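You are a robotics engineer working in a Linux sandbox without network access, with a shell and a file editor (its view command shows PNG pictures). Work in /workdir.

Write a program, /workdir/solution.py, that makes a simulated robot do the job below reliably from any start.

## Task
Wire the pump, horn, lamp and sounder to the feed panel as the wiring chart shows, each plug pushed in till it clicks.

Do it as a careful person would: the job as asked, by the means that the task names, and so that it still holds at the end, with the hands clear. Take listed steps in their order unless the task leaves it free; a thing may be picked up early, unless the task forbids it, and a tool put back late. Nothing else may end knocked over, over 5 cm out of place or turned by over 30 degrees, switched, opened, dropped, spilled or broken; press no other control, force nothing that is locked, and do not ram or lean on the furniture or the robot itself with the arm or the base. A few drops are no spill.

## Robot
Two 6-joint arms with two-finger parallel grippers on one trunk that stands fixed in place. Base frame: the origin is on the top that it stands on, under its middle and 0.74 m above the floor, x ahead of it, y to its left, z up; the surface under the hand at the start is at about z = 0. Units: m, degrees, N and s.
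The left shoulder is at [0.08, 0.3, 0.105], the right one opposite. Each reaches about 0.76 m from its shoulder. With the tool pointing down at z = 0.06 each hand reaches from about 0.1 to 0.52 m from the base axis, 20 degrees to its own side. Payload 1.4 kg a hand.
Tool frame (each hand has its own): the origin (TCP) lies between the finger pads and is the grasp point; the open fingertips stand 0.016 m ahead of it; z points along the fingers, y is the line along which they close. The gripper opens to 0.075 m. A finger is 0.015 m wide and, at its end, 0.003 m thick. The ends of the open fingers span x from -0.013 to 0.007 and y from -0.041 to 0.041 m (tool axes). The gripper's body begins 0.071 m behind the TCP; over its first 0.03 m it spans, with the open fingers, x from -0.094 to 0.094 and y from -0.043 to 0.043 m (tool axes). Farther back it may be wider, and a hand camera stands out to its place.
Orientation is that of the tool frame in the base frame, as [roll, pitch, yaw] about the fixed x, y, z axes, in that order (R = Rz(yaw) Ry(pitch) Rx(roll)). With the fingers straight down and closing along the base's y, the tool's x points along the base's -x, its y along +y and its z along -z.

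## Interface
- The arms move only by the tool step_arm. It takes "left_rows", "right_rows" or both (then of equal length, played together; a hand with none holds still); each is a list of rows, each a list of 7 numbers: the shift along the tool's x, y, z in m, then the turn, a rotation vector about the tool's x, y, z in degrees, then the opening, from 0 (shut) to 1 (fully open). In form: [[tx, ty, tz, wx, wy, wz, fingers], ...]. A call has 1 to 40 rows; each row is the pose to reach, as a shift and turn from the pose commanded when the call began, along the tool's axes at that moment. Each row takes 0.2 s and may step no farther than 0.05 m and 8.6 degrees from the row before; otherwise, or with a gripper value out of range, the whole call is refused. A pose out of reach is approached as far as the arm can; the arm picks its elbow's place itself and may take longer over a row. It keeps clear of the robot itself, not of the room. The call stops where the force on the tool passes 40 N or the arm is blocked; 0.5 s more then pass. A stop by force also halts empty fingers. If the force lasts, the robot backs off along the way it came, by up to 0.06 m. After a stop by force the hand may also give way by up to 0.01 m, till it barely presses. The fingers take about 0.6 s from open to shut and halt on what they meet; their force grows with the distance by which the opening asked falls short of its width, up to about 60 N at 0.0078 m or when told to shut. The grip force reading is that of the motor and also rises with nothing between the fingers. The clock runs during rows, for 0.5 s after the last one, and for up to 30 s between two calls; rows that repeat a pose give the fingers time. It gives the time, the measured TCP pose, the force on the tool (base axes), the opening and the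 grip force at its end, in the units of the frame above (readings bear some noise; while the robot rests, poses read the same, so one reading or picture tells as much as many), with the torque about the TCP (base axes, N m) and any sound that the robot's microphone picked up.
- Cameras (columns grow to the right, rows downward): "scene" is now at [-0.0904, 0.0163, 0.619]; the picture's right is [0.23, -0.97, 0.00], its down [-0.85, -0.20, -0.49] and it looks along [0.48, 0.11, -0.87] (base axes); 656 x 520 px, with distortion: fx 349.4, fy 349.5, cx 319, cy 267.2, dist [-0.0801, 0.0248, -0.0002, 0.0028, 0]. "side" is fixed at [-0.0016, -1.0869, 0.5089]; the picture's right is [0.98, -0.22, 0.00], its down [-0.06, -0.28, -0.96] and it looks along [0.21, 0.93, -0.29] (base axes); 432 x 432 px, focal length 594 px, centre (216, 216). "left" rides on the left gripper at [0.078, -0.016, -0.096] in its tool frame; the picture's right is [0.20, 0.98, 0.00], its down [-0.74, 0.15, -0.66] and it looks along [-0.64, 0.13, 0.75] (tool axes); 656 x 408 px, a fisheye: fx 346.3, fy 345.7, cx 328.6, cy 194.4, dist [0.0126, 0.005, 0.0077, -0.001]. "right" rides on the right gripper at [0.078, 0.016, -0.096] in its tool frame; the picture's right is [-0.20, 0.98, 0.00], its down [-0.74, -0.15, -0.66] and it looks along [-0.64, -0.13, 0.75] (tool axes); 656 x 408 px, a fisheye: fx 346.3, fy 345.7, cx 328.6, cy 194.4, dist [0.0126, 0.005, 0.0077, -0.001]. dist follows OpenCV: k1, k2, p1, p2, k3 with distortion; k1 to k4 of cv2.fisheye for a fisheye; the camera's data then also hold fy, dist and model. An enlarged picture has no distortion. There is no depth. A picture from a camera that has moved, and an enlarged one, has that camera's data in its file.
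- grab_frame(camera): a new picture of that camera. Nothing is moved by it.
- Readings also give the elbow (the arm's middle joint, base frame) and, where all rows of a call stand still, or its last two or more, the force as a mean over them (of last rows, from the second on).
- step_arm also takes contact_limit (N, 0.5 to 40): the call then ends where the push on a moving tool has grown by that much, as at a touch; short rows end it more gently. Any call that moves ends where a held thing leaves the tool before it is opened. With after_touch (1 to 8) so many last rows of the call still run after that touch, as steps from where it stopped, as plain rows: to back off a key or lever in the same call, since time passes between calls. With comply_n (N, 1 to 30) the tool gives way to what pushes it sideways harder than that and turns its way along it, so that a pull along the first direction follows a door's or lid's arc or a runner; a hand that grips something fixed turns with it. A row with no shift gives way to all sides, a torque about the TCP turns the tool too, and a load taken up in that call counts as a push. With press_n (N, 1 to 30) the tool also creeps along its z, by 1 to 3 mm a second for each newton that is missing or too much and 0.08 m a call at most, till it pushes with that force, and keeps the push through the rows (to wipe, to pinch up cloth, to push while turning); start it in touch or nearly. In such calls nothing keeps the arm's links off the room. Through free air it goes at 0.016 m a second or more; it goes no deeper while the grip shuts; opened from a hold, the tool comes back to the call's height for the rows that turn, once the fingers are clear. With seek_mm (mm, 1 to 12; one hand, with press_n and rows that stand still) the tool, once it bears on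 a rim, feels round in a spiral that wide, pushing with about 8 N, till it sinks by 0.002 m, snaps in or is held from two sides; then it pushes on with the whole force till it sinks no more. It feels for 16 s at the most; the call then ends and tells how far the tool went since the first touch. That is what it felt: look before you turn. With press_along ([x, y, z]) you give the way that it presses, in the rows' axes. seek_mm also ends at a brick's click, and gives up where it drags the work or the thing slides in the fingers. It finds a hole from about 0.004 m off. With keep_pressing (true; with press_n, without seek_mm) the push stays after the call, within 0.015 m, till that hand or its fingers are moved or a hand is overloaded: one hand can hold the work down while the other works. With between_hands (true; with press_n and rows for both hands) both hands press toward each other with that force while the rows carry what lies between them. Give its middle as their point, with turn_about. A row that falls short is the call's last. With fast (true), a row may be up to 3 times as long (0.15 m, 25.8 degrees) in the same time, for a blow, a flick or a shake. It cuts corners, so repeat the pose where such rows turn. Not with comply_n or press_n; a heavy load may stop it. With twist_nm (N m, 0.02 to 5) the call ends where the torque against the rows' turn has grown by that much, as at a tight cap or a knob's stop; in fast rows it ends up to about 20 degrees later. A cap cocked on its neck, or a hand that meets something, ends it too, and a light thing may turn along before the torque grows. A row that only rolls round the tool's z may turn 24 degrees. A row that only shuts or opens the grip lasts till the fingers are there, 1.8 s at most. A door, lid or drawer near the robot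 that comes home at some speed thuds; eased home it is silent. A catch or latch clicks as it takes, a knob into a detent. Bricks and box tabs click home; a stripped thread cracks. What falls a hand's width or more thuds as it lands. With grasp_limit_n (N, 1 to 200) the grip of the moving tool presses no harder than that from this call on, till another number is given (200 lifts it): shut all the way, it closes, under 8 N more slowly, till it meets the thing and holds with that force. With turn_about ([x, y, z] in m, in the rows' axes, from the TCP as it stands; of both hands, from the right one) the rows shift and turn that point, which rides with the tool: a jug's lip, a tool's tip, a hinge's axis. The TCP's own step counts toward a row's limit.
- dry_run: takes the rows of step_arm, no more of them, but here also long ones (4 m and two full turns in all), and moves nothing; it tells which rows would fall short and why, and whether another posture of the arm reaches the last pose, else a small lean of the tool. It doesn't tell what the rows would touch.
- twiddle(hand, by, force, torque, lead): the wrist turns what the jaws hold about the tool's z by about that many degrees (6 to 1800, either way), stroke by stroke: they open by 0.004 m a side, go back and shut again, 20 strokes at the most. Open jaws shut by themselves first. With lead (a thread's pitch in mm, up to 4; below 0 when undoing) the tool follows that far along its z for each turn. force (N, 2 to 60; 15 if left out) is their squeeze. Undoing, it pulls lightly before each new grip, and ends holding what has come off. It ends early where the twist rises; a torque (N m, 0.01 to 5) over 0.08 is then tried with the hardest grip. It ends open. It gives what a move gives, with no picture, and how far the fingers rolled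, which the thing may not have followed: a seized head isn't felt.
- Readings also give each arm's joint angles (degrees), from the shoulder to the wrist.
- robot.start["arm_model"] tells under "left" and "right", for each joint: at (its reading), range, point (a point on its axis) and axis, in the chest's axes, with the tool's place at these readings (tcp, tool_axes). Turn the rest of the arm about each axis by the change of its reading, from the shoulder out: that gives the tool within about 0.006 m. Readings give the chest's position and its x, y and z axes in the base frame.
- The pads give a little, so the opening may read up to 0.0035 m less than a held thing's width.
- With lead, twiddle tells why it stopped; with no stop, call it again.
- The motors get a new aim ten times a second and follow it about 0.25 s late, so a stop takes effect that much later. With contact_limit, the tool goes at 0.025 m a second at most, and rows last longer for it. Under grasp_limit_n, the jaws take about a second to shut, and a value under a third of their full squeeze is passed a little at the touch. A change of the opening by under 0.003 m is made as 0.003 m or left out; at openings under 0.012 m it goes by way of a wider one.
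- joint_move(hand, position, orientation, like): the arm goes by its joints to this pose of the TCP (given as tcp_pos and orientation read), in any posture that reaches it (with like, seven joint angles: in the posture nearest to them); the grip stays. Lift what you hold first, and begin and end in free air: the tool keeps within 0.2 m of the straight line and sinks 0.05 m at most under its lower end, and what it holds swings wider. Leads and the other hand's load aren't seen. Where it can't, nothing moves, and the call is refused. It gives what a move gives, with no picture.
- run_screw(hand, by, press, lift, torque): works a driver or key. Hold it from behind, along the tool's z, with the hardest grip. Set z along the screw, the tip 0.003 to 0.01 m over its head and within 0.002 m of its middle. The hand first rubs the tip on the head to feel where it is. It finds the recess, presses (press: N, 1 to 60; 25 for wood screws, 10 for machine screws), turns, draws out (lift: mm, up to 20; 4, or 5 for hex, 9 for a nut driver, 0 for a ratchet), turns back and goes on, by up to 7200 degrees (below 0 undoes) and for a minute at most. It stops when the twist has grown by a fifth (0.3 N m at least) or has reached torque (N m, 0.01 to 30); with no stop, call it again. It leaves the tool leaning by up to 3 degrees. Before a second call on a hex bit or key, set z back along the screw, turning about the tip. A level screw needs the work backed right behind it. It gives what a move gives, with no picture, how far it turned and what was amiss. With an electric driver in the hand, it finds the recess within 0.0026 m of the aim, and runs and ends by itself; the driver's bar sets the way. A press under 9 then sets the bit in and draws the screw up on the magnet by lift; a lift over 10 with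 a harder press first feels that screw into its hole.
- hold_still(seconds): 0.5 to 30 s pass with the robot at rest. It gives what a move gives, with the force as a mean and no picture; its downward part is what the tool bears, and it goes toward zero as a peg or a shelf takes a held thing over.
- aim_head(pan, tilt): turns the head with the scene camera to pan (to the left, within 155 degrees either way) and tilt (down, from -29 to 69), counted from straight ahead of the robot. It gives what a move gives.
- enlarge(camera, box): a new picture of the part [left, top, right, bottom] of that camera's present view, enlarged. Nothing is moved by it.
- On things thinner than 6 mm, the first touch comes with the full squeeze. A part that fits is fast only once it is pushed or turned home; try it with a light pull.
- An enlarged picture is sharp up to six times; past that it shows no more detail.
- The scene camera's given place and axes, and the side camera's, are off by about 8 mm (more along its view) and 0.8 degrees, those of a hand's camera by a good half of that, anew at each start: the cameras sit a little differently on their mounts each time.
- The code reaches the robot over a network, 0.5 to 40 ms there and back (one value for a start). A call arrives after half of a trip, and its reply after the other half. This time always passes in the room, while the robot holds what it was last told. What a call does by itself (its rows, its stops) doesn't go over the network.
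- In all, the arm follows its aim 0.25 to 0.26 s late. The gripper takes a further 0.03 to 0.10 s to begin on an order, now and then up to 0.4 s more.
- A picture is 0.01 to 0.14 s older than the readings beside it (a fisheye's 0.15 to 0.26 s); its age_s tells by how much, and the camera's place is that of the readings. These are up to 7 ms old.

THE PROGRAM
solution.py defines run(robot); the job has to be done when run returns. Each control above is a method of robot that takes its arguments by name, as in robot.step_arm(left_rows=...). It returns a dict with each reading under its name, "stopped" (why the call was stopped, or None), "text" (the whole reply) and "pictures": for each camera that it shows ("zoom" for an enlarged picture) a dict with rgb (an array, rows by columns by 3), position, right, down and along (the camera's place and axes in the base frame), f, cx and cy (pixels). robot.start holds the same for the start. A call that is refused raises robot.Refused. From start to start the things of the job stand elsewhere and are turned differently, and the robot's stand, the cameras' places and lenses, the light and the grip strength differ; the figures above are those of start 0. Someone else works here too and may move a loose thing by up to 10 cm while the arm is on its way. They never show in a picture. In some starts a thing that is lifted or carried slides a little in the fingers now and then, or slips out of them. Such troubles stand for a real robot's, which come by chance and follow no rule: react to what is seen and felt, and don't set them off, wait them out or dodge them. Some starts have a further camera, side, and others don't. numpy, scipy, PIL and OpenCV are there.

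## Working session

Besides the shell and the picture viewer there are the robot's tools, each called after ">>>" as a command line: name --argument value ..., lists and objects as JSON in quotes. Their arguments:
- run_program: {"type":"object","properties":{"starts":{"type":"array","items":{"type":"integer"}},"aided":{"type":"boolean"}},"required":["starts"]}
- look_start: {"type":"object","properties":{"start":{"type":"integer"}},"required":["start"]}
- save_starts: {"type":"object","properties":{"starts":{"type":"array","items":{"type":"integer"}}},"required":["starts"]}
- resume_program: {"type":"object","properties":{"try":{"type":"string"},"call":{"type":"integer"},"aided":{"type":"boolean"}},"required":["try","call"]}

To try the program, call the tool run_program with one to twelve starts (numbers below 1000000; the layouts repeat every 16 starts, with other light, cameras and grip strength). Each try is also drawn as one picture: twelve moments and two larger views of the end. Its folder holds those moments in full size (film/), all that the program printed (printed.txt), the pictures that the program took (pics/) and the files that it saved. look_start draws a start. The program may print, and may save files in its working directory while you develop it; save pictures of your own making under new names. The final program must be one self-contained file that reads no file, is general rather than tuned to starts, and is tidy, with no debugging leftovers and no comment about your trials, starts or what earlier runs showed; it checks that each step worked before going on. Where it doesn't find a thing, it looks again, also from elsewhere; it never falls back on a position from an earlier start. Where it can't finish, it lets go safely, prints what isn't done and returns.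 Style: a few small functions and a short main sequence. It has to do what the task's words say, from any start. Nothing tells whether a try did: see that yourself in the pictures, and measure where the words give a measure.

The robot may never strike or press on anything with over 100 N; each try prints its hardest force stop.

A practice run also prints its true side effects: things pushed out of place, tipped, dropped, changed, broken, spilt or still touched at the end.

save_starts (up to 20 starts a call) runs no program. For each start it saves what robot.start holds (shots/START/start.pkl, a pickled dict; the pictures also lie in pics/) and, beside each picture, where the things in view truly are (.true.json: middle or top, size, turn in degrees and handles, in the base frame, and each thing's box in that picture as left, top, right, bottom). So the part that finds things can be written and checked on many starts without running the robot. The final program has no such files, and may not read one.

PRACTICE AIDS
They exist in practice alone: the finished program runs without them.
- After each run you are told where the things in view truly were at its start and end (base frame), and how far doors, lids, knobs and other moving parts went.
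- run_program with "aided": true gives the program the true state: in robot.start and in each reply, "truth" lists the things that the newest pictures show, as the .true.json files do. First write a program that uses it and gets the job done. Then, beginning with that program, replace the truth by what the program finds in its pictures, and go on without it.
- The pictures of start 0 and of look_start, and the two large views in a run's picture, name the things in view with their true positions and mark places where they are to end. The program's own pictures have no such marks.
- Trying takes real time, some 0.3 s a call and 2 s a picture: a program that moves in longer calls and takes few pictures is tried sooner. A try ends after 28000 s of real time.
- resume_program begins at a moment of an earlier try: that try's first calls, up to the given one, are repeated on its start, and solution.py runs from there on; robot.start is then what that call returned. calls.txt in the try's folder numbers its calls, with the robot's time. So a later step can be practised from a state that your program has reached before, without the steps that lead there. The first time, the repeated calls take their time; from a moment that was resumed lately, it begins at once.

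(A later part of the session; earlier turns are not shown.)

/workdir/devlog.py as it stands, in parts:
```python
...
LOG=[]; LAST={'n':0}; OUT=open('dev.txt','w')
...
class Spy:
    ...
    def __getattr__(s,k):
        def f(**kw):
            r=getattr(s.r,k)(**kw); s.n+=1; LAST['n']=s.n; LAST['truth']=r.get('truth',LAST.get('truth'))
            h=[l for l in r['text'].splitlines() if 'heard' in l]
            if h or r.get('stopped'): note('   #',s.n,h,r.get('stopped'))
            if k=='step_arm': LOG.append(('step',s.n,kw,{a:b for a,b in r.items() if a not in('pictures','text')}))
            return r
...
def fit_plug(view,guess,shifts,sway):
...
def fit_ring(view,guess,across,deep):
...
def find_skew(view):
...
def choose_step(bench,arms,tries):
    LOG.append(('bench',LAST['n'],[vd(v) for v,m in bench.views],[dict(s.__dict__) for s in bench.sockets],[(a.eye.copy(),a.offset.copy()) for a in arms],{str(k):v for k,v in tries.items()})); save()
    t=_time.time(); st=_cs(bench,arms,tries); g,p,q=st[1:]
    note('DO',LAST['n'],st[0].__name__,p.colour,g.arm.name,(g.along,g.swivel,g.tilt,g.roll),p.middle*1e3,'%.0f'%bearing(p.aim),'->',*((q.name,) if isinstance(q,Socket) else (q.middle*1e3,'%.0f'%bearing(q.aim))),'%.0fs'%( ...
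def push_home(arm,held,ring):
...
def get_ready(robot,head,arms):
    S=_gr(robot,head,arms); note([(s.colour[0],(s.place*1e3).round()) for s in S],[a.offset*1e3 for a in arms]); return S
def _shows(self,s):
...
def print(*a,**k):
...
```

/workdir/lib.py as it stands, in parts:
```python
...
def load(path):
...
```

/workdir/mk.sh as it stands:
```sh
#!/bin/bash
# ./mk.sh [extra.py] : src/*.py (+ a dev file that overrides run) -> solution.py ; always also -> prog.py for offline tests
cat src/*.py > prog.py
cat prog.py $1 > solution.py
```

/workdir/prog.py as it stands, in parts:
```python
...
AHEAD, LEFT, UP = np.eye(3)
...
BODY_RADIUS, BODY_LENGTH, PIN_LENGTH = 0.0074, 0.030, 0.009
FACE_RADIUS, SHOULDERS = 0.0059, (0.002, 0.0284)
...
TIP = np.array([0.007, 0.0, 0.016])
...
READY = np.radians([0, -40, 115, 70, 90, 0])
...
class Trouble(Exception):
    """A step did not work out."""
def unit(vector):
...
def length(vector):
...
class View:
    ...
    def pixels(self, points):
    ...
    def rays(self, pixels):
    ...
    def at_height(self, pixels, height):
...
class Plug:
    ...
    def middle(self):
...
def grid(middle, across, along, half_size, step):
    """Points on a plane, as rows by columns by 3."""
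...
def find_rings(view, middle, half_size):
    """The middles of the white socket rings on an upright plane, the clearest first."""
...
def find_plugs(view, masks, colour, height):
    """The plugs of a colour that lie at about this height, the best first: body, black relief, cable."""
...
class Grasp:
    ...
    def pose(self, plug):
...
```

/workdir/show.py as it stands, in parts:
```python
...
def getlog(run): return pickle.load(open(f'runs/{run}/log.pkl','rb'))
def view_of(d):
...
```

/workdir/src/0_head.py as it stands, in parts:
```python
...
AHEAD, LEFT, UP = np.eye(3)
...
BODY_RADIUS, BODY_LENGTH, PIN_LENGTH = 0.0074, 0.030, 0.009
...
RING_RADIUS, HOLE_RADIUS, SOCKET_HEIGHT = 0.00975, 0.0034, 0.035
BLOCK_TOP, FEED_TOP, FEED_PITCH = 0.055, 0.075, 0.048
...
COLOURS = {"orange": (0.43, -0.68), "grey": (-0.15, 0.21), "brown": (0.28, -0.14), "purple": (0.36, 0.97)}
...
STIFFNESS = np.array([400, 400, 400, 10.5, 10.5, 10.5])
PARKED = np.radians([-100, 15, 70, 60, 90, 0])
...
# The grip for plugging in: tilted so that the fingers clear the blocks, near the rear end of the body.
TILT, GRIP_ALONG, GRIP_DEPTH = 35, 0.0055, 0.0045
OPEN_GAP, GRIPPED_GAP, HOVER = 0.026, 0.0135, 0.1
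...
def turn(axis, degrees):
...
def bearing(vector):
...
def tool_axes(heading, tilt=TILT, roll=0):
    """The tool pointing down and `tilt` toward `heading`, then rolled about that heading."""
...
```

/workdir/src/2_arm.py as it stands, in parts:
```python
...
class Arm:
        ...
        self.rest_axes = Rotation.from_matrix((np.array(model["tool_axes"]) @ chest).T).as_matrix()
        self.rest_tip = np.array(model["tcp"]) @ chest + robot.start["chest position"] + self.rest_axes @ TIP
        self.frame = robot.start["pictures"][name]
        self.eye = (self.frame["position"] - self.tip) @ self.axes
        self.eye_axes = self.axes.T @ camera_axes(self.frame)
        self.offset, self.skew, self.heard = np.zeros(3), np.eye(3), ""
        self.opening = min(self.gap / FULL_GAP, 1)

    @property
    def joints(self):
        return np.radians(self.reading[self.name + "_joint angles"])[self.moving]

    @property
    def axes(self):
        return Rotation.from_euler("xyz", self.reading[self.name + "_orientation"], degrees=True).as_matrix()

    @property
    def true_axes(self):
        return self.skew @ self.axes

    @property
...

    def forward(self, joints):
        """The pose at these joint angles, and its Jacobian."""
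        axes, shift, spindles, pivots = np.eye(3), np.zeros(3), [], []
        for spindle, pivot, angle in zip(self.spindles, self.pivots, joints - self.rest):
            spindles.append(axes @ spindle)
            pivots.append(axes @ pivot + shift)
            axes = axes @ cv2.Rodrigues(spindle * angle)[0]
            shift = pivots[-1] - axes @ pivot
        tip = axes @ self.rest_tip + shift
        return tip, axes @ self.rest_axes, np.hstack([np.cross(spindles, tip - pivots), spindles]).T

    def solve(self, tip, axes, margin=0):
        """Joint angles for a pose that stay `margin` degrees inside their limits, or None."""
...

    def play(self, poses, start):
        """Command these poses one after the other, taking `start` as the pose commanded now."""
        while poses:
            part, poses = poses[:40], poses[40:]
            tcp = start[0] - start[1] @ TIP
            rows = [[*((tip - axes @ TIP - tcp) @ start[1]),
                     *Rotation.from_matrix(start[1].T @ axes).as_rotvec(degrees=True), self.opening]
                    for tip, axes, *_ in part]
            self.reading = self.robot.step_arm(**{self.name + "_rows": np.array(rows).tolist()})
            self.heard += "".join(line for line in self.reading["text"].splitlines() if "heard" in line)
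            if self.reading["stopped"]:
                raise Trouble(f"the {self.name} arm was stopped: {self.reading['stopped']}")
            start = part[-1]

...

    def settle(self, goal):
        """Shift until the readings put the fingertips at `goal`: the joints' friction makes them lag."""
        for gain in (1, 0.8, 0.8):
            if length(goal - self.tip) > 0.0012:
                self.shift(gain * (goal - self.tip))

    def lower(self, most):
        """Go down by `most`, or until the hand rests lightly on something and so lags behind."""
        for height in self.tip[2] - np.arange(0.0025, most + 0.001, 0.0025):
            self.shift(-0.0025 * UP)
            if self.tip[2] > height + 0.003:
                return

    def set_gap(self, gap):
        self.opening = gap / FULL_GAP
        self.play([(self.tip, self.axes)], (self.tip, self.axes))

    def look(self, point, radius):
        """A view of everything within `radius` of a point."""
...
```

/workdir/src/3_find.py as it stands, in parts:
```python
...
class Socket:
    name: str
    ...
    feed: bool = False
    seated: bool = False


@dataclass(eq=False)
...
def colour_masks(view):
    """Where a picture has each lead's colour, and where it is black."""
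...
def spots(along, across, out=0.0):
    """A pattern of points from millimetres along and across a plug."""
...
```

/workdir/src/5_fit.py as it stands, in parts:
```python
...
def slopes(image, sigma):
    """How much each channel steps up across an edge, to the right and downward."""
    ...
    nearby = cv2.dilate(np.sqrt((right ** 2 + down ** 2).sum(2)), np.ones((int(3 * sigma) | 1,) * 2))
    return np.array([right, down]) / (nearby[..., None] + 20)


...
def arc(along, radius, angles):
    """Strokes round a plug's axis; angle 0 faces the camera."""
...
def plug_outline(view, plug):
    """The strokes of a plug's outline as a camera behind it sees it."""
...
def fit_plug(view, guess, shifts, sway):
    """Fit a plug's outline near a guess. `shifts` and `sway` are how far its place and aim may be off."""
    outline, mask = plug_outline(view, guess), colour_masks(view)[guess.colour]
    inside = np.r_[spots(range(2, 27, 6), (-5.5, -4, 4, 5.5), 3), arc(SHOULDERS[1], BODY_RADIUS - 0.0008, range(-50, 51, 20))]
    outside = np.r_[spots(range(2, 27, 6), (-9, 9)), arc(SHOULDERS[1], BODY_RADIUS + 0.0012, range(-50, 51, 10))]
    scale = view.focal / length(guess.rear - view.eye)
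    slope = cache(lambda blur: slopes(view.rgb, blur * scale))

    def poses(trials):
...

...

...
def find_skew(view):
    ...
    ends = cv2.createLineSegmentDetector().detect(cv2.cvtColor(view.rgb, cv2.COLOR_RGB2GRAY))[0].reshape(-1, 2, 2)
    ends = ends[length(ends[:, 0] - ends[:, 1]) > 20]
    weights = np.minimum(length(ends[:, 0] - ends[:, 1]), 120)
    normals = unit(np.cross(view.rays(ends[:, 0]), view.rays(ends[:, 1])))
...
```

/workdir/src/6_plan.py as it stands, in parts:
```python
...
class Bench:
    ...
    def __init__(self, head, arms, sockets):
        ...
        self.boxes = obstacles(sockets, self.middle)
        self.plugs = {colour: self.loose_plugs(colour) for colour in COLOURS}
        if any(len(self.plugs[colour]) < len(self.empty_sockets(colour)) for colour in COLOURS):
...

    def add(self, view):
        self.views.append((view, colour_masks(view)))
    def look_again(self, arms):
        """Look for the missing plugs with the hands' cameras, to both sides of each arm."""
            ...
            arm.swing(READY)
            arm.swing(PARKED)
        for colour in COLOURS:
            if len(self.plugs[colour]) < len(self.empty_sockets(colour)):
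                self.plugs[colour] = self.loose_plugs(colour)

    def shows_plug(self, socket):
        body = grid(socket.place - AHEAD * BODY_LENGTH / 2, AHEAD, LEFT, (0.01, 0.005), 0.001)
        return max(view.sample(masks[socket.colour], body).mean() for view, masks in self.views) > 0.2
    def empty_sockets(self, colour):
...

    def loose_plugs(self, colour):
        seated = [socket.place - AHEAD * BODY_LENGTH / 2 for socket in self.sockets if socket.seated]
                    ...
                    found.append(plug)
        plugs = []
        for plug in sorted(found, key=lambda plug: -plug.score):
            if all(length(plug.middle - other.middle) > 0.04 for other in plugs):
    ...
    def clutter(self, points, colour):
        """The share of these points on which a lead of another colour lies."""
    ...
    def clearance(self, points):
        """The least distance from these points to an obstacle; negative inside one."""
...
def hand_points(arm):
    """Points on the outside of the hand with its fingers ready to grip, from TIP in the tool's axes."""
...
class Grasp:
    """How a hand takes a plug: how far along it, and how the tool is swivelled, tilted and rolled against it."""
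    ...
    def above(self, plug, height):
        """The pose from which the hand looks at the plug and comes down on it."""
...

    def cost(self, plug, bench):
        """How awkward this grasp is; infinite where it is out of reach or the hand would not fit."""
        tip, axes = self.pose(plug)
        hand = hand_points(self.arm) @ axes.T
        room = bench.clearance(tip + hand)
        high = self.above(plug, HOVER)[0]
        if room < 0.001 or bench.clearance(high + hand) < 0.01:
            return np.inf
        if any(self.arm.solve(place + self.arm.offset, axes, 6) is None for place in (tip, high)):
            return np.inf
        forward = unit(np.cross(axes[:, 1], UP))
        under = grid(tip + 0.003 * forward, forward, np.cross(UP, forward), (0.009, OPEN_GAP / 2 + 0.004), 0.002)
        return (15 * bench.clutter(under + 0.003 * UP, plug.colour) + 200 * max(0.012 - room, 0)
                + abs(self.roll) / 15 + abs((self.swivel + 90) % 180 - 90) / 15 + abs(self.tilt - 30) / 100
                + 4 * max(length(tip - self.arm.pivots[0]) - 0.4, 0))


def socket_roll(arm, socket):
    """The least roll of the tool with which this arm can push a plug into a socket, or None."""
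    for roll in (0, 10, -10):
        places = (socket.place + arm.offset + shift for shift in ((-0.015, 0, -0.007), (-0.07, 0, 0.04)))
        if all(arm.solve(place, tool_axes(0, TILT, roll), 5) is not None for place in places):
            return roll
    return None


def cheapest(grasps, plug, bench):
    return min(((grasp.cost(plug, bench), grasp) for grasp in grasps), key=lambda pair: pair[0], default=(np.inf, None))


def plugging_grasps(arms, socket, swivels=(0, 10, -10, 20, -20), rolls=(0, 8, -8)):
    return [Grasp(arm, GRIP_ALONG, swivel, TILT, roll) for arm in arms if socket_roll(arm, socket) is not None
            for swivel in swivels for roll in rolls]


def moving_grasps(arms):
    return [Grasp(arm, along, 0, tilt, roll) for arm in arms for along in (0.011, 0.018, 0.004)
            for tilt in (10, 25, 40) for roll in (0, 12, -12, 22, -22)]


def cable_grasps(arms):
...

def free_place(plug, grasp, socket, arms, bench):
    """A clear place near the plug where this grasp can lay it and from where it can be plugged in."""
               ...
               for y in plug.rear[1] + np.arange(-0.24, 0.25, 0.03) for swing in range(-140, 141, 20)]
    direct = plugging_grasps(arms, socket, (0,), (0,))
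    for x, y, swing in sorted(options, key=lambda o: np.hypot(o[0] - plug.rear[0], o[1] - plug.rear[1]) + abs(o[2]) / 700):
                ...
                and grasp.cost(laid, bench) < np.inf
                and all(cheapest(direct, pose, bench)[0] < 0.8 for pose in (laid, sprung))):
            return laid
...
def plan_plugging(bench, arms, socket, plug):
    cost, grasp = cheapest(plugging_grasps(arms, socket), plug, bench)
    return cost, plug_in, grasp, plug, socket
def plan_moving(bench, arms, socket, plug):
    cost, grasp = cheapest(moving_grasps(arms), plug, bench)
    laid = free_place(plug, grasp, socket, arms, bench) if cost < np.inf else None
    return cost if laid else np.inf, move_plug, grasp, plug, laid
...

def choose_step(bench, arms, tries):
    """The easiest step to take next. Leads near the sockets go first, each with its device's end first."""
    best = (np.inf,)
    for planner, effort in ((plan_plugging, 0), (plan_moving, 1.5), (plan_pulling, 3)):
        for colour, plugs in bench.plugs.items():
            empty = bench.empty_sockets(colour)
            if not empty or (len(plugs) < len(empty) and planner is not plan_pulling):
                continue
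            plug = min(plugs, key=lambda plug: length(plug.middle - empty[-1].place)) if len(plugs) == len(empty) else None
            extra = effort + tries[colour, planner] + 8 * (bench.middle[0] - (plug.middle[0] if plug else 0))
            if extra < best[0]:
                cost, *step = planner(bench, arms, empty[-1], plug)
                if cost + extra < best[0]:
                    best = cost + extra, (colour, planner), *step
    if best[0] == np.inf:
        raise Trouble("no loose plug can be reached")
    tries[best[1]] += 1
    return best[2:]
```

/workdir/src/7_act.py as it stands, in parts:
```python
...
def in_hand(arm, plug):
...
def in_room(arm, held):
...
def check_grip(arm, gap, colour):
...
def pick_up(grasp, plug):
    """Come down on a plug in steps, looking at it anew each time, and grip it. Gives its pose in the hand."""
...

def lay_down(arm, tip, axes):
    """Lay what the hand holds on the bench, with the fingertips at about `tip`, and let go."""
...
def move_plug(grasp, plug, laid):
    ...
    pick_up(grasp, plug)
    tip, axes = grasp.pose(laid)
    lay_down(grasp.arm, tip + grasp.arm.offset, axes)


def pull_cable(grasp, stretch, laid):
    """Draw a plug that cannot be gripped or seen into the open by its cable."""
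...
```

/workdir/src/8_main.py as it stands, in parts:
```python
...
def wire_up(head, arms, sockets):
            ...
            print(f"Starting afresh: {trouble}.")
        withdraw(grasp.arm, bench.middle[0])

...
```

```bash
cd /workdir; cp -r src src_v2; python - <<'E'
import re
def sub(path, old, new):
    s=open(path).read(); assert s.count(old)==1,(path,old,s.count(old)); open(path,'w').write(s.replace(old,new))
s=open('src/2_arm.py').read()
a=s.index('    def play(self'); b=s.index('    def settle(self')
s=s[:a]+'''    def path(self, start, goal, pace=0.03, arch=None):
        """Poses that turn the joints evenly. With `arch`, the fingertips keep to a line that arches by so much."""
        first, last = self.forward(start)[0], self.forward(goal)[0]
        extent = max(np.abs(goal - start).max() * 0.45, length(goal - start) * 0.3, length(last - first))
        poses = []
        for share in np.linspace(0, 1, int((extent + 6 * (arch or 0)) / pace) + 2):
            joints = start + share * (goal - start)
            for _ in range(0 if arch is None else 3):
                at, _, jacobian = self.forward(joints)
                joints[:3] += np.linalg.solve(jacobian[:3, :3], first + share * (last - first) - at)
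            tip, axes, _ = self.forward(joints)
            outward = unit((tip - self.pivots[0]) * (1, 1, 0))
            poses.append((tip + (arch or 0) * np.sin(np.pi * share) * unit(UP + 0.6 * outward), axes))
        return poses

    def rows(self, poses):
        """Poses as the robot takes them. The first stands for the pose commanded now."""
        tcps, axes = [pose[0] - pose[1] @ TIP for pose in poses], [pose[1] for pose in poses]
        turns = Rotation.from_matrix(axes[0].T @ np.array(axes[1:])).as_rotvec(degrees=True)
        rows = np.c_[(tcps[1:] - tcps[0]) @ axes[0], turns, np.full(len(turns), self.opening)]
        return {self.name + "_rows": rows.tolist()}

    def can_follow(self, poses):
        """Whether these poses are in reach and keep the arm off the robot itself."""
        some = [poses[index] for index in np.unique(np.linspace(0, len(poses) - 1, 41).round().astype(int))]
        return "every row is in reach" in self.robot.dry_run(**self.rows(some))["text"]

    def reaches(self, *poses):
        """Whether the arm can go from READY through these poses, well within its joints' limits."""
        postures = [self.solve(*pose, margin=5) for pose in poses]
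        if any(posture is None for posture in postures):
            return False
        return self.can_follow(self.path(self.joints, READY, 0.09) + self.path(READY, postures[0], 0.06, 0.04) + list(poses))

    def play(self, poses):
        for first in range(0, len(poses) - 1, 40):
            self.reading = self.robot.step_arm(**self.rows(poses[first:first + 41]))
            self.heard += "".join(line for line in self.reading["text"].splitlines() if "heard" in line)
            if self.reading["stopped"]:
                raise Trouble(f"the {self.name} arm was stopped: {self.reading['stopped']}")

    def follow(self, path):
        self.play(path + path[-1:] * 2)
        if length(self.tip - path[-1][0]) > 0.025:
            raise Trouble(f"the {self.name} arm fell short of its aim")

    def swing(self, goal):
        self.follow(self.path(self.joints, goal))

    def go(self, tip, axes, pace=0.03):
        """Bring the fingertips to a pose, as straight as the robot's own body allows."""
        goal = self.solve(tip, axes)
        for arch in (0, 0.04, 0.08) if goal is not None else ():
            path = self.path(self.joints, goal, pace, arch)
            if self.can_follow(path):
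                return self.follow(path)
        raise Trouble(f"a pose is out of the {self.name} arm's reach")

    def shift(self, by, pace=0.02):
        """Move the commanded pose without turning it."""
        count = int(length(by) / pace) + 1
        self.play([(self.tip + min(step / count, 1) * by, self.axes) for step in range(count + 2)])

'''+s[b:]
open('src/2_arm.py','w').write(s)
sub('src/2_arm.py','''        """Go down by `most`, or until the hand rests lightly on something and so lags behind."""
        for height in self.tip[2] - np.arange(0.0025, most + 0.001, 0.0025):
            self.shift(-0.0025 * UP)
            if self.tip[2] > height + 0.003:
                return
''','''        """Go down by `most`, or until the hand rests lightly on something: then it lags behind or feels it."""
        free = self.force[2]
        for height in self.tip[2] - np.arange(0.0025, most + 0.001, 0.0025):
            self.shift(-0.0025 * UP)
            if self.tip[2] > height + 0.003 or self.force[2] > free + 10:
                return
''')
sub('src/2_arm.py','''        self.play([(self.tip, self.axes)], (self.tip, self.axes))
''','''        self.play([(self.tip, self.axes)] * 2)
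''')
sub('src/2_arm.py','''    def forward(self, joints):''','''    @property
    def force(self):
        return self.reading[self.name + "_contact_force"]

    def forward(self, joints):''')

sub('src/5_fit.py','''    return np.array([right, down]) / (nearby[..., None] + 20)''','''    return np.array([right, down]) / (nearby + 4 + 0.12 * np.atleast_3d(smooth).mean(2))[..., None]''')
sub('src/5_fit.py','''    outline, mask = plug_outline(view, guess), colour_masks(view)[guess.colour]
    inside = np.r_[spots(range(2, 27, 6), (-5.5, -4, 4, 5.5), 3), arc(SHOULDERS[1], BODY_RADIUS - 0.0008, range(-50, 51, 20))]
    outside = np.r_[spots(range(2, 27, 6), (-9, 9)), arc(SHOULDERS[1], BODY_RADIUS + 0.0012, range(-50, 51, 10))]
    scale = view.focal / length(guess.rear - view.eye)
    slope = cache(lambda blur: slopes(view.rgb, blur * scale))
''','''    outline, scale = plug_outline(view, guess), view.focal / length(guess.rear - view.eye)
    slope = cache(lambda blur: slopes(view.rgb, max(blur, 0.00025) * scale))
''')
sub('src/5_fit.py','''    ends = ends[length(ends[:, 0] - ends[:, 1]) > 20]
''','''    ends = ends[(length(ends[:, 0] - ends[:, 1]) > 20) & (view.rays(ends)[..., 2].max(1) < 0.03)]
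''')
sub('src/3_find.py','''    seated: bool = False
''','''    seated: bool = False
    tilts: dict = None
''')
E
grep -n "force" runs/017_start15/calls.txt | head -3; python - <<'E'
import pickle
L=pickle.load(open('/workdir/runs/017_start15/log.pkl','rb'))
import numpy as np
# z force during lowering steps
prev=None;out=[]
for e in L:
    if e[0]=='step':
        n='left' if 'left_rows' in e[2] else 'right'; rows=np.array(e[2][n+'_rows']); r=e[3]
        if len(rows)==2 and abs(np.linalg.norm(rows[0,:3])-0.0025)<1e-5 and prev is not None:
            out.append('%d:%.1f/%.0f'%(e[1],(r[n+'_tcp_pos'][2]-prev[n+'_tcp_pos'][2])*1e3,r[n+'_contact_force'][2]))
        prev=r
print(' '.join(out))
E
```

```text
38:-3.9/2 39:-2.5/2 40:-2.0/7 41:-0.5/14 47:-2.7/3 48:-2.2/3 49:-2.6/2 50:-2.1/3 51:-3.4/2 52:-2.0/2 53:-2.0/3 70:-2.4/2 71:-2.7/4 72:-2.5/2 73:-0.7/12 172:-3.1/4 173:-2.5/2 174:-2.0/3 175:-2.9/2 176:-2.3/2 177:-2.7/3 178:-1.9/7 196:-1.6/1 197:-0.8/5 198:-1.0/10 204:-2.5/3 205:-2.4/3 206:-1.0/9 207:-0.6/11 223:-3.0/2 224:-2.4/2 225:-1.4/6 226:-0.4/9 267:-0.6/2 268:-2.2/3 269:-2.7/2 270:-1.4/8 288:1.0/-1 430:-1.6/2 431:-2.1/2 432:-2.8/3 433:-2.4/3 434:-2.9/2 435:-2.9/1 436:-2.6/1 456:-2.4/2 457:-2.8/3 458:-1.6/8 459:-0.8/17 509:-2.1/0 510:-1.9/3 511:-1.8/8 512:-0.5/12 672:-3.0/3 673:-2.3/3 674:-2.8/3 675:-2.5/2 676:-2.4/2 677:-2.8/3 678:-1.4/2 696:-0.5/4 697:-0.5/6 703:-0.4/-2 704:-2.1/2 705:-4.8/-2 706:-1.7/1 707:-0.9/4 708:-0.5/6 727:-1.6/1 728:-2.3/2 729:-0.5/10 772:-1.0/3 773:-2.7/2 774:-1.1/10 775:-0.5/19 781:-3.1/2 782:-2.8/2 783:-2.0/2 784:-0.6/11 785:-0.5/18 804:-1.7/1 805:-1.4/3 806:-2.8/3 807:-1.1/8 919:-2.4/2 920:-2.6/3 921:-2.9/3 922:-1.5/3 923:-3.0/3 924:-3.1/2 925:-1.6/3 941:-3.7/3 942:-2.5/2 943:-0.5/10 944:-0.5/15 950:-2.9/2 951:-2.4/3 952:-2.4/3 953:-2.2/3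 954:-0.5/10 955:-0.2/15 1013:-1.5/2 1014:-1.4/3 1015:-2.4/3 1016:-3.0/3 1017:-2.7/2 1018:-1.6/4 1019:-0.5/11 1024:-3.1/2 1025:-2.3/1 1026:-2.3/2 1027:-2.0/3 1028:-2.9/2 1029:-2.5/2 1030:-2.8/3 1049:-0.5/6 1050:-1.2/15 1056:-1.6/1 1057:-2.3/2 1058:-1.6/8 1059:-0.5/15 1075:-2.4/2 1076:-1.8/6 1077:-0.7/15 1078:-0.2/21 1146:0.2/-1 1238:-2.4/2 1239:-1.8/3 1240:-2.2/5 1241:-0.4/9 1259:-2.9/3 1260:-1.7/4 1261:-0.5/10 1262:-0.5/16 1268:-3.4/2 1269:-1.8/3 1270:-1.8/3 1271:-2.4/3 1272:-1.4/6 1273:-0.6/13 1291:-1.7/4 1292:-2.6/3 1293:-2.6/3 1294:-1.6/11 1334:-2.8/2 1335:-0.4/9 1336:-0.5/18 1341:-0.8/20 1342:-1.4/25 1343:-2.0/26 1363:0.0/1 1364:-1.7/3 1384:-0.7/1 1385:-2.1/3 1386:-2.9/4 1387:-0.4/12 1393:-2.4/2 1394:-2.1/2 1395:-3.1/2 1396:-1.1/7 1397:-0.6/18 1415:-0.9/2 1416:-1.8/3 1417:-2.0/7 1418:-0.4/15 1465:-1.9/2 1466:-0.7/3 1467:-3.4/2 1468:-0.8/9 1523:0.0/-0 1524:0.0/-0 1541:-1.5/1 1542:-1.8/0 1543:-0.4/2 1548:-2.9/3 1549:-2.2/2 1550:-2.3/2 1551:-2.7/2 1552:-2.3/3 1553:-3.3/2 1554:-2.2/3 1571:-2.8/3 1572:-3.5/4 1573:-0.4/10 1574:-0.5/13 1580:-1.4/2 1581:-2.1/3 1582:-1.8/3 1583:-3.9/1 1584:-1.8/3 1585:-2.6/2 1586:-2.7/6 1602:-2.5/3 1603:-1.8/3 1604:-2.2/7 1605:-0.4/15 1656:-1.8/3 1657:-2.1/6 1658:-1.7/17 1659:-1.4/30 1660:-3.0/38 1661:4.1/29
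```

```bash
cd /workdir; cat > ed.py <<'E'
def sub(path, old, new):
    s=open(path).read(); assert s.count(old)==1,(path,old,s.count(old)); open(path,'w').write(s.replace(old,new))
def between(path, a, b, new):
    s=open(path).read(); i=s.index(a); j=s.index(b,i) if b else len(s); open(path,'w').write(s[:i]+new+s[j:])
E
python - <<'E'
from ed import *
between('src/2_arm.py','        free = self.force[2]','    def set_gap','''        free = 7
        for height in self.tip[2] - np.arange(0.0025, most + 0.001, 0.0025):
            self.shift(-0.0025 * UP)
            free = min(free, self.force[2])
            if self.tip[2] > height + 0.003 or self.force[2] > max(free, 1) + 6:
                return

''')
sub('src/0_head.py','TILT, GRIP_ALONG, GRIP_DEPTH = 35, 0.0055, 0.0045','TILT, LEAST_TILT, GRIP_ALONG, GRIP_DEPTH = 35, 28, 0.0055, 0.0045')

P='src/6_plan.py'
between(P,'        self.plugs = {colour: self.loose_plugs','    def add(self','''        self.plugs = {colour: self.loose_plugs(colour, 0.55) for colour in COLOURS}
        missing = [colour for colour in COLOURS if len(self.plugs[colour]) < len(self.empty_sockets(colour))]
        if missing:
            self.look_again(arms)
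            self.plugs.update({colour: self.loose_plugs(colour, 0.4) for colour in missing})

''')
between(P,'''        for colour in COLOURS:
            if len(self.plugs[colour]) <''','\n    def shows_plug','')
between(P,'    def loose_plugs','        plugs = []\n','''    def loose_plugs(self, colour, least):
        found = []
        for view, masks in self.views if self.empty_sockets(colour) else ():
            for plug in find_plugs(view, masks, colour, BODY_RADIUS):
                raised = view.at_height(view.pixels(plug.middle), SOCKET_HEIGHT) + AHEAD * BODY_LENGTH / 2
                if any(length(raised - socket.place) < (0.035 if socket.colour == colour else 0.012)
                       for socket in self.sockets if socket.seated):
                    continue
                if plug.middle[0] > self.middle[0] + 0.015:
                    plug = replace(plug, rear=view.at_height(view.pixels(plug.rear), BLOCK_TOP + BODY_RADIUS))
                if plug.score > least and 0 < plug.middle[0] < self.middle[0] + 0.03:
                    found.append(plug)
''')
between(P,'    def cost(self, plug, bench):','def moving_grasps','''    def cost(self, plug, bench):
        """How awkward this grasp is; infinite where it is out of reach or the hand would not fit."""
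        arm, (tip, axes) = self.arm, self.pose(plug)
        hand, high = hand_points(arm) @ axes.T, self.above(plug, HOVER)[0]
        room = bench.clearance(tip + hand)
        if room < 0.001 or bench.clearance(high + hand) < 0.01 or length(tip + axes @ arm.eye - arm.pivots[1]) < 0.085:
            return np.inf
        if any(arm.solve(place + arm.offset, axes, 6) is None for place in (tip, high)):
            return np.inf
        forward = unit(np.cross(axes[:, 1], UP))
        under = grid(tip + 0.003 * forward, forward, np.cross(UP, forward), (0.009, OPEN_GAP / 2 + 0.004), 0.002)
        return (15 * bench.clutter(under + 0.003 * UP, plug.colour) + 200 * max(0.012 - room, 0)
                + abs(self.roll) / 15 + abs((self.swivel + 90) % 180 - 90) / 15 + abs(self.tilt - 30) / 100
                + 4 * max(length(tip - arm.pivots[0]) - 0.4, 0))

    def is_clear(self, plug):
        """Whether the arm keeps off the robot's own body, with some room to spare."""
        plug = replace(plug, rear=plug.rear + self.arm.offset)
        tip, axes = self.pose(plug)
        inward = unit((self.arm.pivots[0] - tip) * (1, 1, 0))
        return self.arm.reaches(self.above(plug, HOVER), (tip, axes), (tip + 0.01 * inward, axes))


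def pose_before(arm, held, ring, roll, back, up=0.0):
    """The hand's pose that points a held plug at a socket, its pin this far before it and above it."""
    axes = tool_axes(0, TILT, roll)
    axes = Rotation.align_vectors([AHEAD], [axes @ held.aim])[0].as_matrix() @ axes
    return ring - back * AHEAD + up * UP - axes @ held.point, arm.skew.T @ axes


def find_roll(arm, held, ring, spare):
    """The least roll of the tool with which an arm can push a held plug into a socket, or None."""
    most = 50 if abs(ring[1] - arm.pivots[0, 1]) < 0.12 else 10
    for roll in sorted(range(-most, most + 1, 10), key=abs):
        places = ((0.015, 0.05), (0.026 + spare, 0), (-0.012 - spare, 0))
        if arm.reaches(*(pose_before(arm, held, ring, roll, back, up) for back, up in places)):
            return roll
    return None


def find_tilts(arms, socket):
    """For each arm that can serve a socket, the tilt at which it should grip the plug."""
    tilts = {}
    for arm in arms:
        ring = socket.place + arm.offset
        tilt = TILT if length(ring - arm.pivots[0]) > 0.29 else LEAST_TILT
        axes = tool_axes(0, tilt)
        if find_roll(arm, Plug("", (GRIP_DEPTH * UP - GRIP_ALONG * AHEAD) @ axes, AHEAD @ axes), ring, 0.008) is not None:
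            tilts[arm] = tilt
    return tilts


def cheapest(grasps, plug, bench):
    for cost, grasp in sorted(((grasp.cost(plug, bench), grasp) for grasp in grasps), key=lambda pair: pair[0]):
        if cost < np.inf and grasp.is_clear(plug):
            return cost, grasp
    return np.inf, None


def plugging_grasps(socket, swivels=(0, 10, -10, 20, -20), rolls=(0, 8, -8)):
    return [Grasp(arm, GRIP_ALONG, swivel, tilt, roll) for arm, tilt in socket.tilts.items()
            for swivel in swivels for roll in rolls]


''')
sub(P,'def free_place(plug, grasp, socket, arms, bench):','def free_place(plug, grasp, socket, bench):')
sub(P,'plugging_grasps(arms, socket, (0,), (0,))','plugging_grasps(socket, (0,), (0,))')
sub(P,'''                and all(cheapest(direct, pose, bench)[0] < 0.8 for pose in (laid, sprung))):''','''                and all(cheapest(direct, pose, bench)[0] < 0.8 for pose in (laid, sprung)) and grasp.is_clear(laid)):''')
sub(P,'cheapest(plugging_grasps(arms, socket), plug, bench)','cheapest(plugging_grasps(socket), plug, bench)')
sub(P,'free_place(plug, grasp, socket, arms, bench) if','free_place(plug, grasp, socket, bench) if')
between(P,'def choose_step',None,'''def choose_step(bench, arms, tries):
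    """The easiest step to take next. Leads near the sockets go first, each with its device's end first."""
    options = []
    for colour, plugs in bench.plugs.items():
        for socket in bench.empty_sockets(colour)[-1:]:
            plug = min(plugs, key=lambda plug: length(plug.middle - socket.place), default=None)
            delay = 8 * (bench.middle[0] - (plug.middle[0] if plug else 0)) + len(bench.empty_sockets(colour)) - len(plugs)
            for planner, effort in ((plan_plugging, 0), (plan_moving, 1.5), (plan_pulling, 3)):
                if plug or planner is plan_pulling:
                    options.append((delay + effort + tries[socket, planner], planner, socket, plug))
    best = (np.inf,)
    for extra, planner, socket, plug in sorted(options, key=lambda option: option[0]):
        if extra < best[0]:
            cost, *step = planner(bench, arms, socket, plug)
            if cost + extra < best[0]:
                best = cost + extra, (socket, planner), *step
    if best[0] == np.inf:
        raise Trouble("no loose plug can be reached")
    tries[best[1]] += 1
    return best[2:]


''')

A='src/7_act.py'
between(A,'def lay_down','def pull_cable','''def lay_down(grasp, laid):
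    """Lay what the hand holds at a place in the head camera's coordinates, and let go."""
    arm = grasp.arm
    tip, axes = grasp.pose(laid)
    arm.go(tip + arm.offset + 0.035 * UP, axes, 0.015)
    arm.shift(-0.02 * UP, 0.008)
    arm.lower(0.028)
    arm.set_gap(OPEN_GAP)


def move_plug(grasp, plug, laid):
    """Lay a plug where it can be gripped better."""
    pick_up(grasp, plug)
    lay_down(grasp, laid)


''')
between(A,'''    tip, axes = grasp.pose(laid)
    lay_down(arm, tip + arm.offset + 0.005''',None,'''    lay_down(grasp, laid)


def measure_held(arm, held, ring):
    """The plug's pose in the hand, in which it may have slid. It shows best against the bare bench."""
    poses = [(ring + (-0.1, aside, 0.03), tool_axes(0, 12)) for aside in (0, 0.04, -0.04, 0.08, -0.08)]
    arm.go(*next(filter(arm.reaches, poses), poses[0]), pace=0.02)
    check_grip(arm, GRIPPED_GAP, held.colour)
    guess, across = in_room(arm, held), arm.true_axes[:, 1]
    upward = np.cross(guess.aim, across)
    shifts = np.array([0.004 * guess.aim, 0.0007 * across, 0.002 * upward])
    plug = fit_plug(arm.look(guess.middle, 0.028), guess, shifts, np.array([0.015 * across, 0.08 * upward]))
    held = in_hand(arm, plug)
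    if plug.score < 0.2 or not -0.003 < -held.rear @ held.aim < 0.013 or not 21 < np.degrees(np.arcsin(held.aim[2])) < 47:
        raise Trouble(f"the {held.colour} plug has slid in the fingers")
    return held


def sight_ring(arm, held, ring, roll):
    """Find a socket's ring from above it, where the plug does not hide it."""
    for aside in np.sign(arm.pivots[0, 1]) * np.array([0.02, -0.025]):
        with suppress(Trouble):
            arm.go(*pose_before(arm, held, ring + aside * LEFT, roll, 0.015, 0.05), pace=0.02)
            arm.skew = find_skew(arm.look(ring, 0.15)) @ arm.skew
            view = arm.look(ring, 0.045)
            for found in sorted(find_rings(view, ring, (0.045, 0.04)), key=lambda found: length(found - ring)):
                return measure_ring(view, found, 0.002, 0.008, 0.25)
    raise Trouble("the socket's ring is not in view")


def measure_ring(view, guess, across, deep, least):
    ring, seen = fit_ring(view, guess, across, deep)
    if seen < least:
        raise Trouble("the socket's ring cannot be made out")
    return ring


def creep(arm, held, ring, backs):
    """Move the pin along the socket's axis in steps, steering back onto that axis with each."""
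    for back in backs:
        arm.shift((ring - back * AHEAD - in_room(arm, held).point) * (1, 0.7, 0.7))


def line_up(arm, held, ring):
    """Bring the pin before the hole, looking at the socket's ring anew on the way. Gives the ring's place."""
    roll = find_roll(arm, held, ring, 0.004)
    if roll is None:
        raise Trouble(f"the {held.colour} plug cannot be brought to its socket as it is held")
    ring = sight_ring(arm, held, ring, roll)
    arm.go(*pose_before(arm, held, ring, roll, 0.026), pace=0.015)
    for backs, across in (((0.024, 0.021), 0.003), ((0.018, 0.015), 0.0015)):
        creep(arm, held, ring, backs)
        ring = measure_ring(arm.look(ring, 0.024), ring, across, 0.0015, 0.1)
    return ring


def push_home(arm, held, ring):
    """Put the pin in the hole and push ever harder, at last rocking the plug about it. Tells whether it clicked.

    The wrist is soft, so each joint is commanded ahead by what the push will bend it back.
    """
    creep(arm, held, ring, (0.011, 0.007, 0.004, 0.001, -0.002))
    pin, axes, aim = arm.true_axes @ held.point, arm.axes, arm.joints
    arm.heard = ""
    for step in range(24):
        rock = turn(turn(AHEAD, 60 * step) @ UP, 0.35 * min(step, 18) if step > 5 else 0)
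        depth = (arm.tip + pin - ring) @ AHEAD + 0.0007
        straight = arm.solve(ring + depth * AHEAD - rock @ pin, rock @ axes)
        if straight is None or "snap" in arm.heard:
            break
        leaning = straight + arm.forward(straight)[2][:3].T @ (min(3 + 3 * step, 16) * AHEAD) / STIFFNESS
        try:
            arm.play([arm.forward(aim + share * (leaning - aim)) for share in (0, 0.5, 1, 1)])
        except Trouble:
            return "snap" in arm.heard
        aim = leaning
    arm.play([arm.forward(aim + share * (arm.joints - aim)) for share in np.linspace(0, 1, 9)])
    return "snap" in arm.heard


def plug_in(grasp, plug, socket):
    """Take a plug from the bench and seat it in its socket."""
    arm, ring = grasp.arm, socket.place + grasp.arm.offset
    held = pick_up(grasp, plug)
    for _ in range(3):
        held = measure_held(arm, held, ring)
        ring = line_up(arm, held, ring)
        if push_home(arm, held, ring):
            socket.seated = True
            arm.set_gap(OPEN_GAP)
            return
        arm.shift(-0.025 * AHEAD, 0.008)
    raise Trouble(f"the {plug.colour} plug did not click into {socket.name}")


def withdraw(grasp, source):
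    """Put back what the hand may still hold, and park the arm."""
    arm = grasp.arm
    if arm.opening == 0 and arm.gap > 0.002:
        with suppress(Trouble):
            arm.shift(max(0.075 - arm.tip[2], 0) * unit(0.6 * UP - arm.axes[:, 2]), 0.012)
            lay_down(grasp, source)
    arm.set_gap(OPEN_GAP)
    for height in (0.11, 0.15, 0.19):
        with suppress(Trouble):
            arm.shift(max(height - arm.tip[2], 0.01) * unit(0.6 * UP - arm.axes[:, 2]))
        with suppress(Trouble):
            arm.go(*arm.forward(READY)[:2])
            break
    arm.swing(PARKED)


''')
M='src/8_main.py'
sub(M,'''        arm.swing(PARKED)
    return sockets''','''        arm.swing(PARKED)
    for socket in sockets:
        socket.tilts = find_tilts(arms, socket)
    return sockets''')
sub(M,'withdraw(grasp.arm, bench.middle[0])','withdraw(grasp, targets[0])')
sub('devlog.py',"[a.offset*1e3 for a in arms]); return S","[a.offset*1e3 for a in arms],[''.join('%s%d'%(a.name[0],t) for a,t in s.tilts.items()) for s in S]); return S")
sub('devlog.py',"[dict(s.__dict__) for s in bench.sockets]","[dict(s.__dict__,tilts={a.name:t for a,t in s.tilts.items()}) for s in bench.sockets]")
sub('devlog.py',"{str(k):v for k,v in tries.items()}","{(k[0].name,k[1].__name__):v for k,v in tries.items()}")
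sub('devlog.py',"            if k=='step_arm':","            if k=='dry_run' and 'every row' not in r['text']: LAST['dry']=LAST.get('dry',0)+1; LOG.append(('dry',s.n,r['text']))\n            if k=='step_arm':")
sub('devlog.py',"'%.0fs'%(_time.time()-t)); return st","'%.0fs dry-%d T%.0f'%(_time.time()-t,LAST.get('dry',0),_time.time()-T0)); return st")
sub('devlog.py',"LOG=[]; ","T0=_time.time(); LOG=[]; ")
E
grep -n "< 0.5:" src/7_act.py; ./mk.sh devlog.py; cat > t13.py <<'E'
# on-table fits with the present score
from show import *
import multiprocessing as mp
def one(e):
    v=view_of(e[2]); p=prog.fit_plug(v,Plug(**e[3]),e[4],e[5]); q=Plug(**e[6]); return e[1],p.colour,p.score,q.score,(p.rear-q.rear)*1e3,bearing(p.aim)-bearing(q.aim),np.degrees(p.aim[2]),np.degrees(q.aim[2])
if __name__=='__main__':
    cv2.setNumThreads(1)
    E=[e for r in sys.argv[1:] for e in getlog(r) if e[0]=='plug' and abs(length(e[4][1])-0.003)<1e-6]
    with mp.Pool(2) as P: R=P.map(one,E)
    for c in COLOURS: print(c,' '.join('%.2f'%r[2] for r in R if r[1]==c))
    for r in R:
        if length(r[4])>3 or abs(r[5])>3: print(r[0],r[1],'%.2f %.2f'%r[2:4],r[4].round(1),'%.1f %.1f %.1f'%r[5:])
E
export OMP_NUM_THREADS=1; python t13.py 017_start15 017_start3 016_start0
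```

```text
27:    if plug.score < 0.5:Traceback (most recent call last):
  File "/workdir/t13.py", line 8, in <module>
    E=[e for r in sys.argv[1:] for e in getlog(r) if e[0]=='plug' and abs(length(e[4][1])-0.003)<1e-6]
                                        ~~~~~~^^^
  File "/workdir/show.py", line 3, in getlog
    def getlog(run): return pickle.load(open(f'runs/{run}/log.pkl','rb'))
                                        ~~~~^^^^^^^^^^^^^^^^^^^^^^^^^^^^
FileNotFoundError: [Errno 2] No such file or directory: 'runs/016_start0/log.pkl'
```

```bash
cd /workdir; export OMP_NUM_THREADS=1; python t13.py 017_start15 017_start3
```

```text
orange 0.58 0.60 0.59 0.62 0.60 0.61 0.60 0.57 0.61 0.60 0.59 0.59 0.61 0.60 0.59 0.59 0.58 0.59 0.58 0.60 0.57 0.59 0.58 0.58 0.58 0.60 0.58 0.59
grey 0.53 0.55 0.56 0.56 0.54 0.56 0.56 0.57 0.59 0.57 0.55 0.56 0.51 0.53 0.54 0.56
brown 0.51 0.51 0.52 0.51 0.50 0.55 0.55 0.50 0.50 0.54 0.55 0.56 0.55 0.53 0.55 0.55 0.50 0.52 0.53 0.53 0.52 0.54 0.54 0.56 0.54 0.56 0.57 0.58 0.52 0.52 0.54 0.54 0.54 0.53 0.53 0.53
purple 0.57 0.58 0.58 0.58 0.56 0.59 0.56 0.57 0.39 0.40 0.40 0.37 0.52 0.54 0.54 0.52
460 orange 0.59 0.85 [-2.9 -0.9  1.2] 0.7 -0.3 0.9
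718 purple 0.56 0.90 [-1.8  1.9  2.3] -0.1 -2.0 -0.6
720 purple 0.59 0.93 [-2.3  2.8  2.4] -0.4 -2.3 -0.7
723 purple 0.56 0.87 [-3.7  4.4  2.9] -0.4 -2.3 -0.2
730 purple 0.57 0.85 [-4.9  5.7  2.9] -1.3 -2.5 -1.0
801 brown 0.54 0.88 [-0.8  2.7  1.3] 0.2 3.8 5.1
935 brown 0.54 0.88 [-2.2  1.5  3. ] -0.3 -2.8 -1.2
1040 orange 0.61 0.99 [-0.6  1.8  2.5] 0.2 0.0 1.4
1045 orange 0.59 1.01 [-0.5  2.9  2.6] -0.4 -0.2 2.0
1051 orange 0.59 1.02 [-0.4  2.4  1.9] -0.3 -0.2 1.4
1069 orange 0.58 0.96 [-1.9  3.5  3.4] 0.2 0.9 2.6
1071 orange 0.59 0.98 [-1.4  3.6  2.7] -0.4 0.5 2.4
1073 orange 0.58 0.96 [-1.4  3.7  2. ] -0.6 0.4 2.0
1079 orange 0.60 0.96 [-1.6  4.4  1.8] -0.6 0.4 1.9
1283 purple 0.52 0.89 [-1.4 -2.7  2.5] -0.2 -1.3 -0.3
1355 grey 0.55 0.87 [0.  2.8 1.8] 0.0 4.4 6.1
1411 orange 0.58 0.94 [-3.7  3.4  2.6] 0.1 -2.3 -0.6
1457 brown 0.52 0.83 [-1.2  2.1  2.1] 0.1 3.3 4.4
1462 brown 0.54 0.88 [-1.4  2.3  1.3] 0.1 3.7 4.9
1469 brown 0.54 0.82 [-2.9  4.6  2.2] 0.3 3.6 5.6
1596 grey 0.51 0.83 [-3.   2.5  3.4] -0.5 -0.2 1.5
1598 grey 0.53 0.84 [-2.   1.9  2. ] -0.5 -0.5 1.2
1606 grey 0.56 0.90 [-3.2  3.4  1.8] -0.4 -0.3 0.8
31 brown 0.54 0.87 [-0.3 -3.8  3.1] -0.1 0.9 2.2
33 brown 0.53 0.90 [-0.3 -3.   1.7] -0.1 1.0 1.7
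```

```bash
cd /workdir; cat > t14.py <<'E'
# last on-table fit: height of the plug's axis over the fingertips, sideways offset
from show import *
import multiprocessing as mp
def one(a):
    e,r,n=a; v=view_of(e[2]); p=prog.fit_plug(v,Plug(**e[3]),e[4]*[[2],[1],[1]],e[5]); q=Plug(**e[6])
    A=Rotation.from_euler('xyz',r[n+'_orientation'],degrees=True).as_matrix(); tip=r[n+'_tcp_pos']+A@TIP
    f=unit(np.cross(A[:,1],UP)); F=np.array([f,np.cross(UP,f),UP])
    return e[1],p.colour,n[0],(F@(p.rear-tip)*1e3).round(1),(F@(q.rear-tip)*1e3).round(1),'%.2f'%p.score
if __name__=='__main__':
    cv2.setNumThreads(1); E=[]
    for run in sys.argv[1:]:
        L=getlog(run)
        for i,e in enumerate(L[:-1]):
            if e[0]=='plug' and L[i+1][0]=='step' and L[i-1][0]=='step':
                n='left' if 'left_rows' in L[i+1][2] else 'right'
                if L[i+1][2][n+'_rows'][0][6]==0 and L[i-1][2][n+'_rows'][0][6]>0: E.append((e,L[i-1][3],n))
    with mp.Pool(2) as P: R=P.map(one,E)
    for r in R: print(*r)
    print(np.median([r[3] for r in R],0),np.median([r[4] for r in R],0))
E
export OMP_NUM_THREADS=1; python t14.py 017_start15 017_start3; python bm.py 017_start15 0
```

```text
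42 orange l [-17.4   0.9   5.2] [-16.9   1.    4.9] 0.62
74 orange l [-5.8  0.7  5.2] [-5.2  0.8  4.9] 0.57
199 brown r [-4.4  1.1  2. ] [-3.8  1.   1.7] 0.51
227 brown l [-5.1  0.   5.1] [-5.   0.   5.1] 0.50
271 brown l [-11.6  -2.2   4. ] [-10.9  -2.1   3.7] 0.56
460 orange l [-7.8  1.1  4.6] [-4.9  1.5  3.4] 0.59
513 brown l [-10.4   0.6   3.8] [-8.  1.  3.] 0.56
698 purple l [-6.6 -1.8  4.4] [-4.7 -1.5  3.1] 0.58
730 purple r [-13.7   2.1   5.5] [-5.9  1.4  2.5] 0.58
776 brown r [-19.1  -1.3   3.5] [-18.4  -1.4   2.5] 0.53
808 brown l [-10.8  -2.7   4.1] [-9.2 -2.6  3.4] 0.56
945 brown r [-13.3   0.7   5.4] [-12.6   0.6   4.9] 0.58
1051 orange r [-20.6   1.9   1.2] [-18.1   1.6  -0.8] 0.59
1079 orange r [-9.7  0.5  4.2] [-5.  -0.1  2.3] 0.61
1263 purple r [-19.2   0.1   4.9] [-17.8   0.    3.6] 0.37
1295 purple r [-6. -1.  5.] [-5.  -1.1  4.6] 0.52
1388 orange r [-19.   -0.6   5.3] [-18.2  -0.7   4.8] 0.58
1419 orange r [-11.7   0.1   5.4] [-8.7 -0.2  4.3] 0.60
1469 brown l [-11.9  -0.8   3.7] [-6.4 -0.1  1.5] 0.54
1575 grey l [-6.2  0.2  3.9] [-5.1  0.5  3. ] 0.56
1606 grey r [-9.  -1.3  4.7] [-4.1 -1.9  2.9] 0.56
42 brown l [-7.6 -0.   5. ] [-6.9  0.1  4.7] 0.53
[-10.6    0.1    4.65] [-6.65  0.    3.4 ]
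0 22 median [ 0.66  0.42  0.84 -0.2  -0.36  0.45  0.44] std [2.4 0.7 1.3 4.2] bad pitch 6
1 20 median [-0.39  0.82  0.48 -0.24  0.13  0.46  0.26] std [1.8 0.8 1.  1.1] bad pitch 2
2 20 median [-0.77  0.38  0.78 -0.14  0.13  0.47  0.24] std [1.8 0.8 0.9 1.7] bad pitch 3
20s
```

```bash
cd /workdir; cat > t15.py <<'E'
from show import *
import multiprocessing as mp
def one(e):
    v=view_of(e[2]); g=Plug(**e[3]); s=unit(np.cross(UP,g.aim))
    return [prog.fit_plug(v,replace(g,rear=g.rear+d,aim=a),e[4],e[5]).score for d,a in ((0.022*s,g.aim),(0.03*g.aim,g.aim),(0,s),(0.03*g.aim,-g.aim))]
if __name__=='__main__':
    cv2.setNumThreads(1)
    E=[e for r in sys.argv[1:] for e in getlog(r) if e[0]=='plug' and abs(length(e[4][1])-0.003)<1e-6][::3]
    with mp.Pool(2) as P: R=np.array(P.map(one,E))
    print(np.percentile(R,[10,50,90,100],axis=0).round(2))
E
export OMP_NUM_THREADS=1; python t15.py 017_start15; sed -i 's/if plug.score < 0.5:/if plug.score < 0.33:/' src/7_act.py; ./mk.sh devlog.py
```

```text
[[0.05 0.12 0.19 0.2 ]
 [0.09 0.14 0.25 0.23]
 [0.13 0.17 0.31 0.27]
 [0.15 0.29 0.32 0.3 ]]
```

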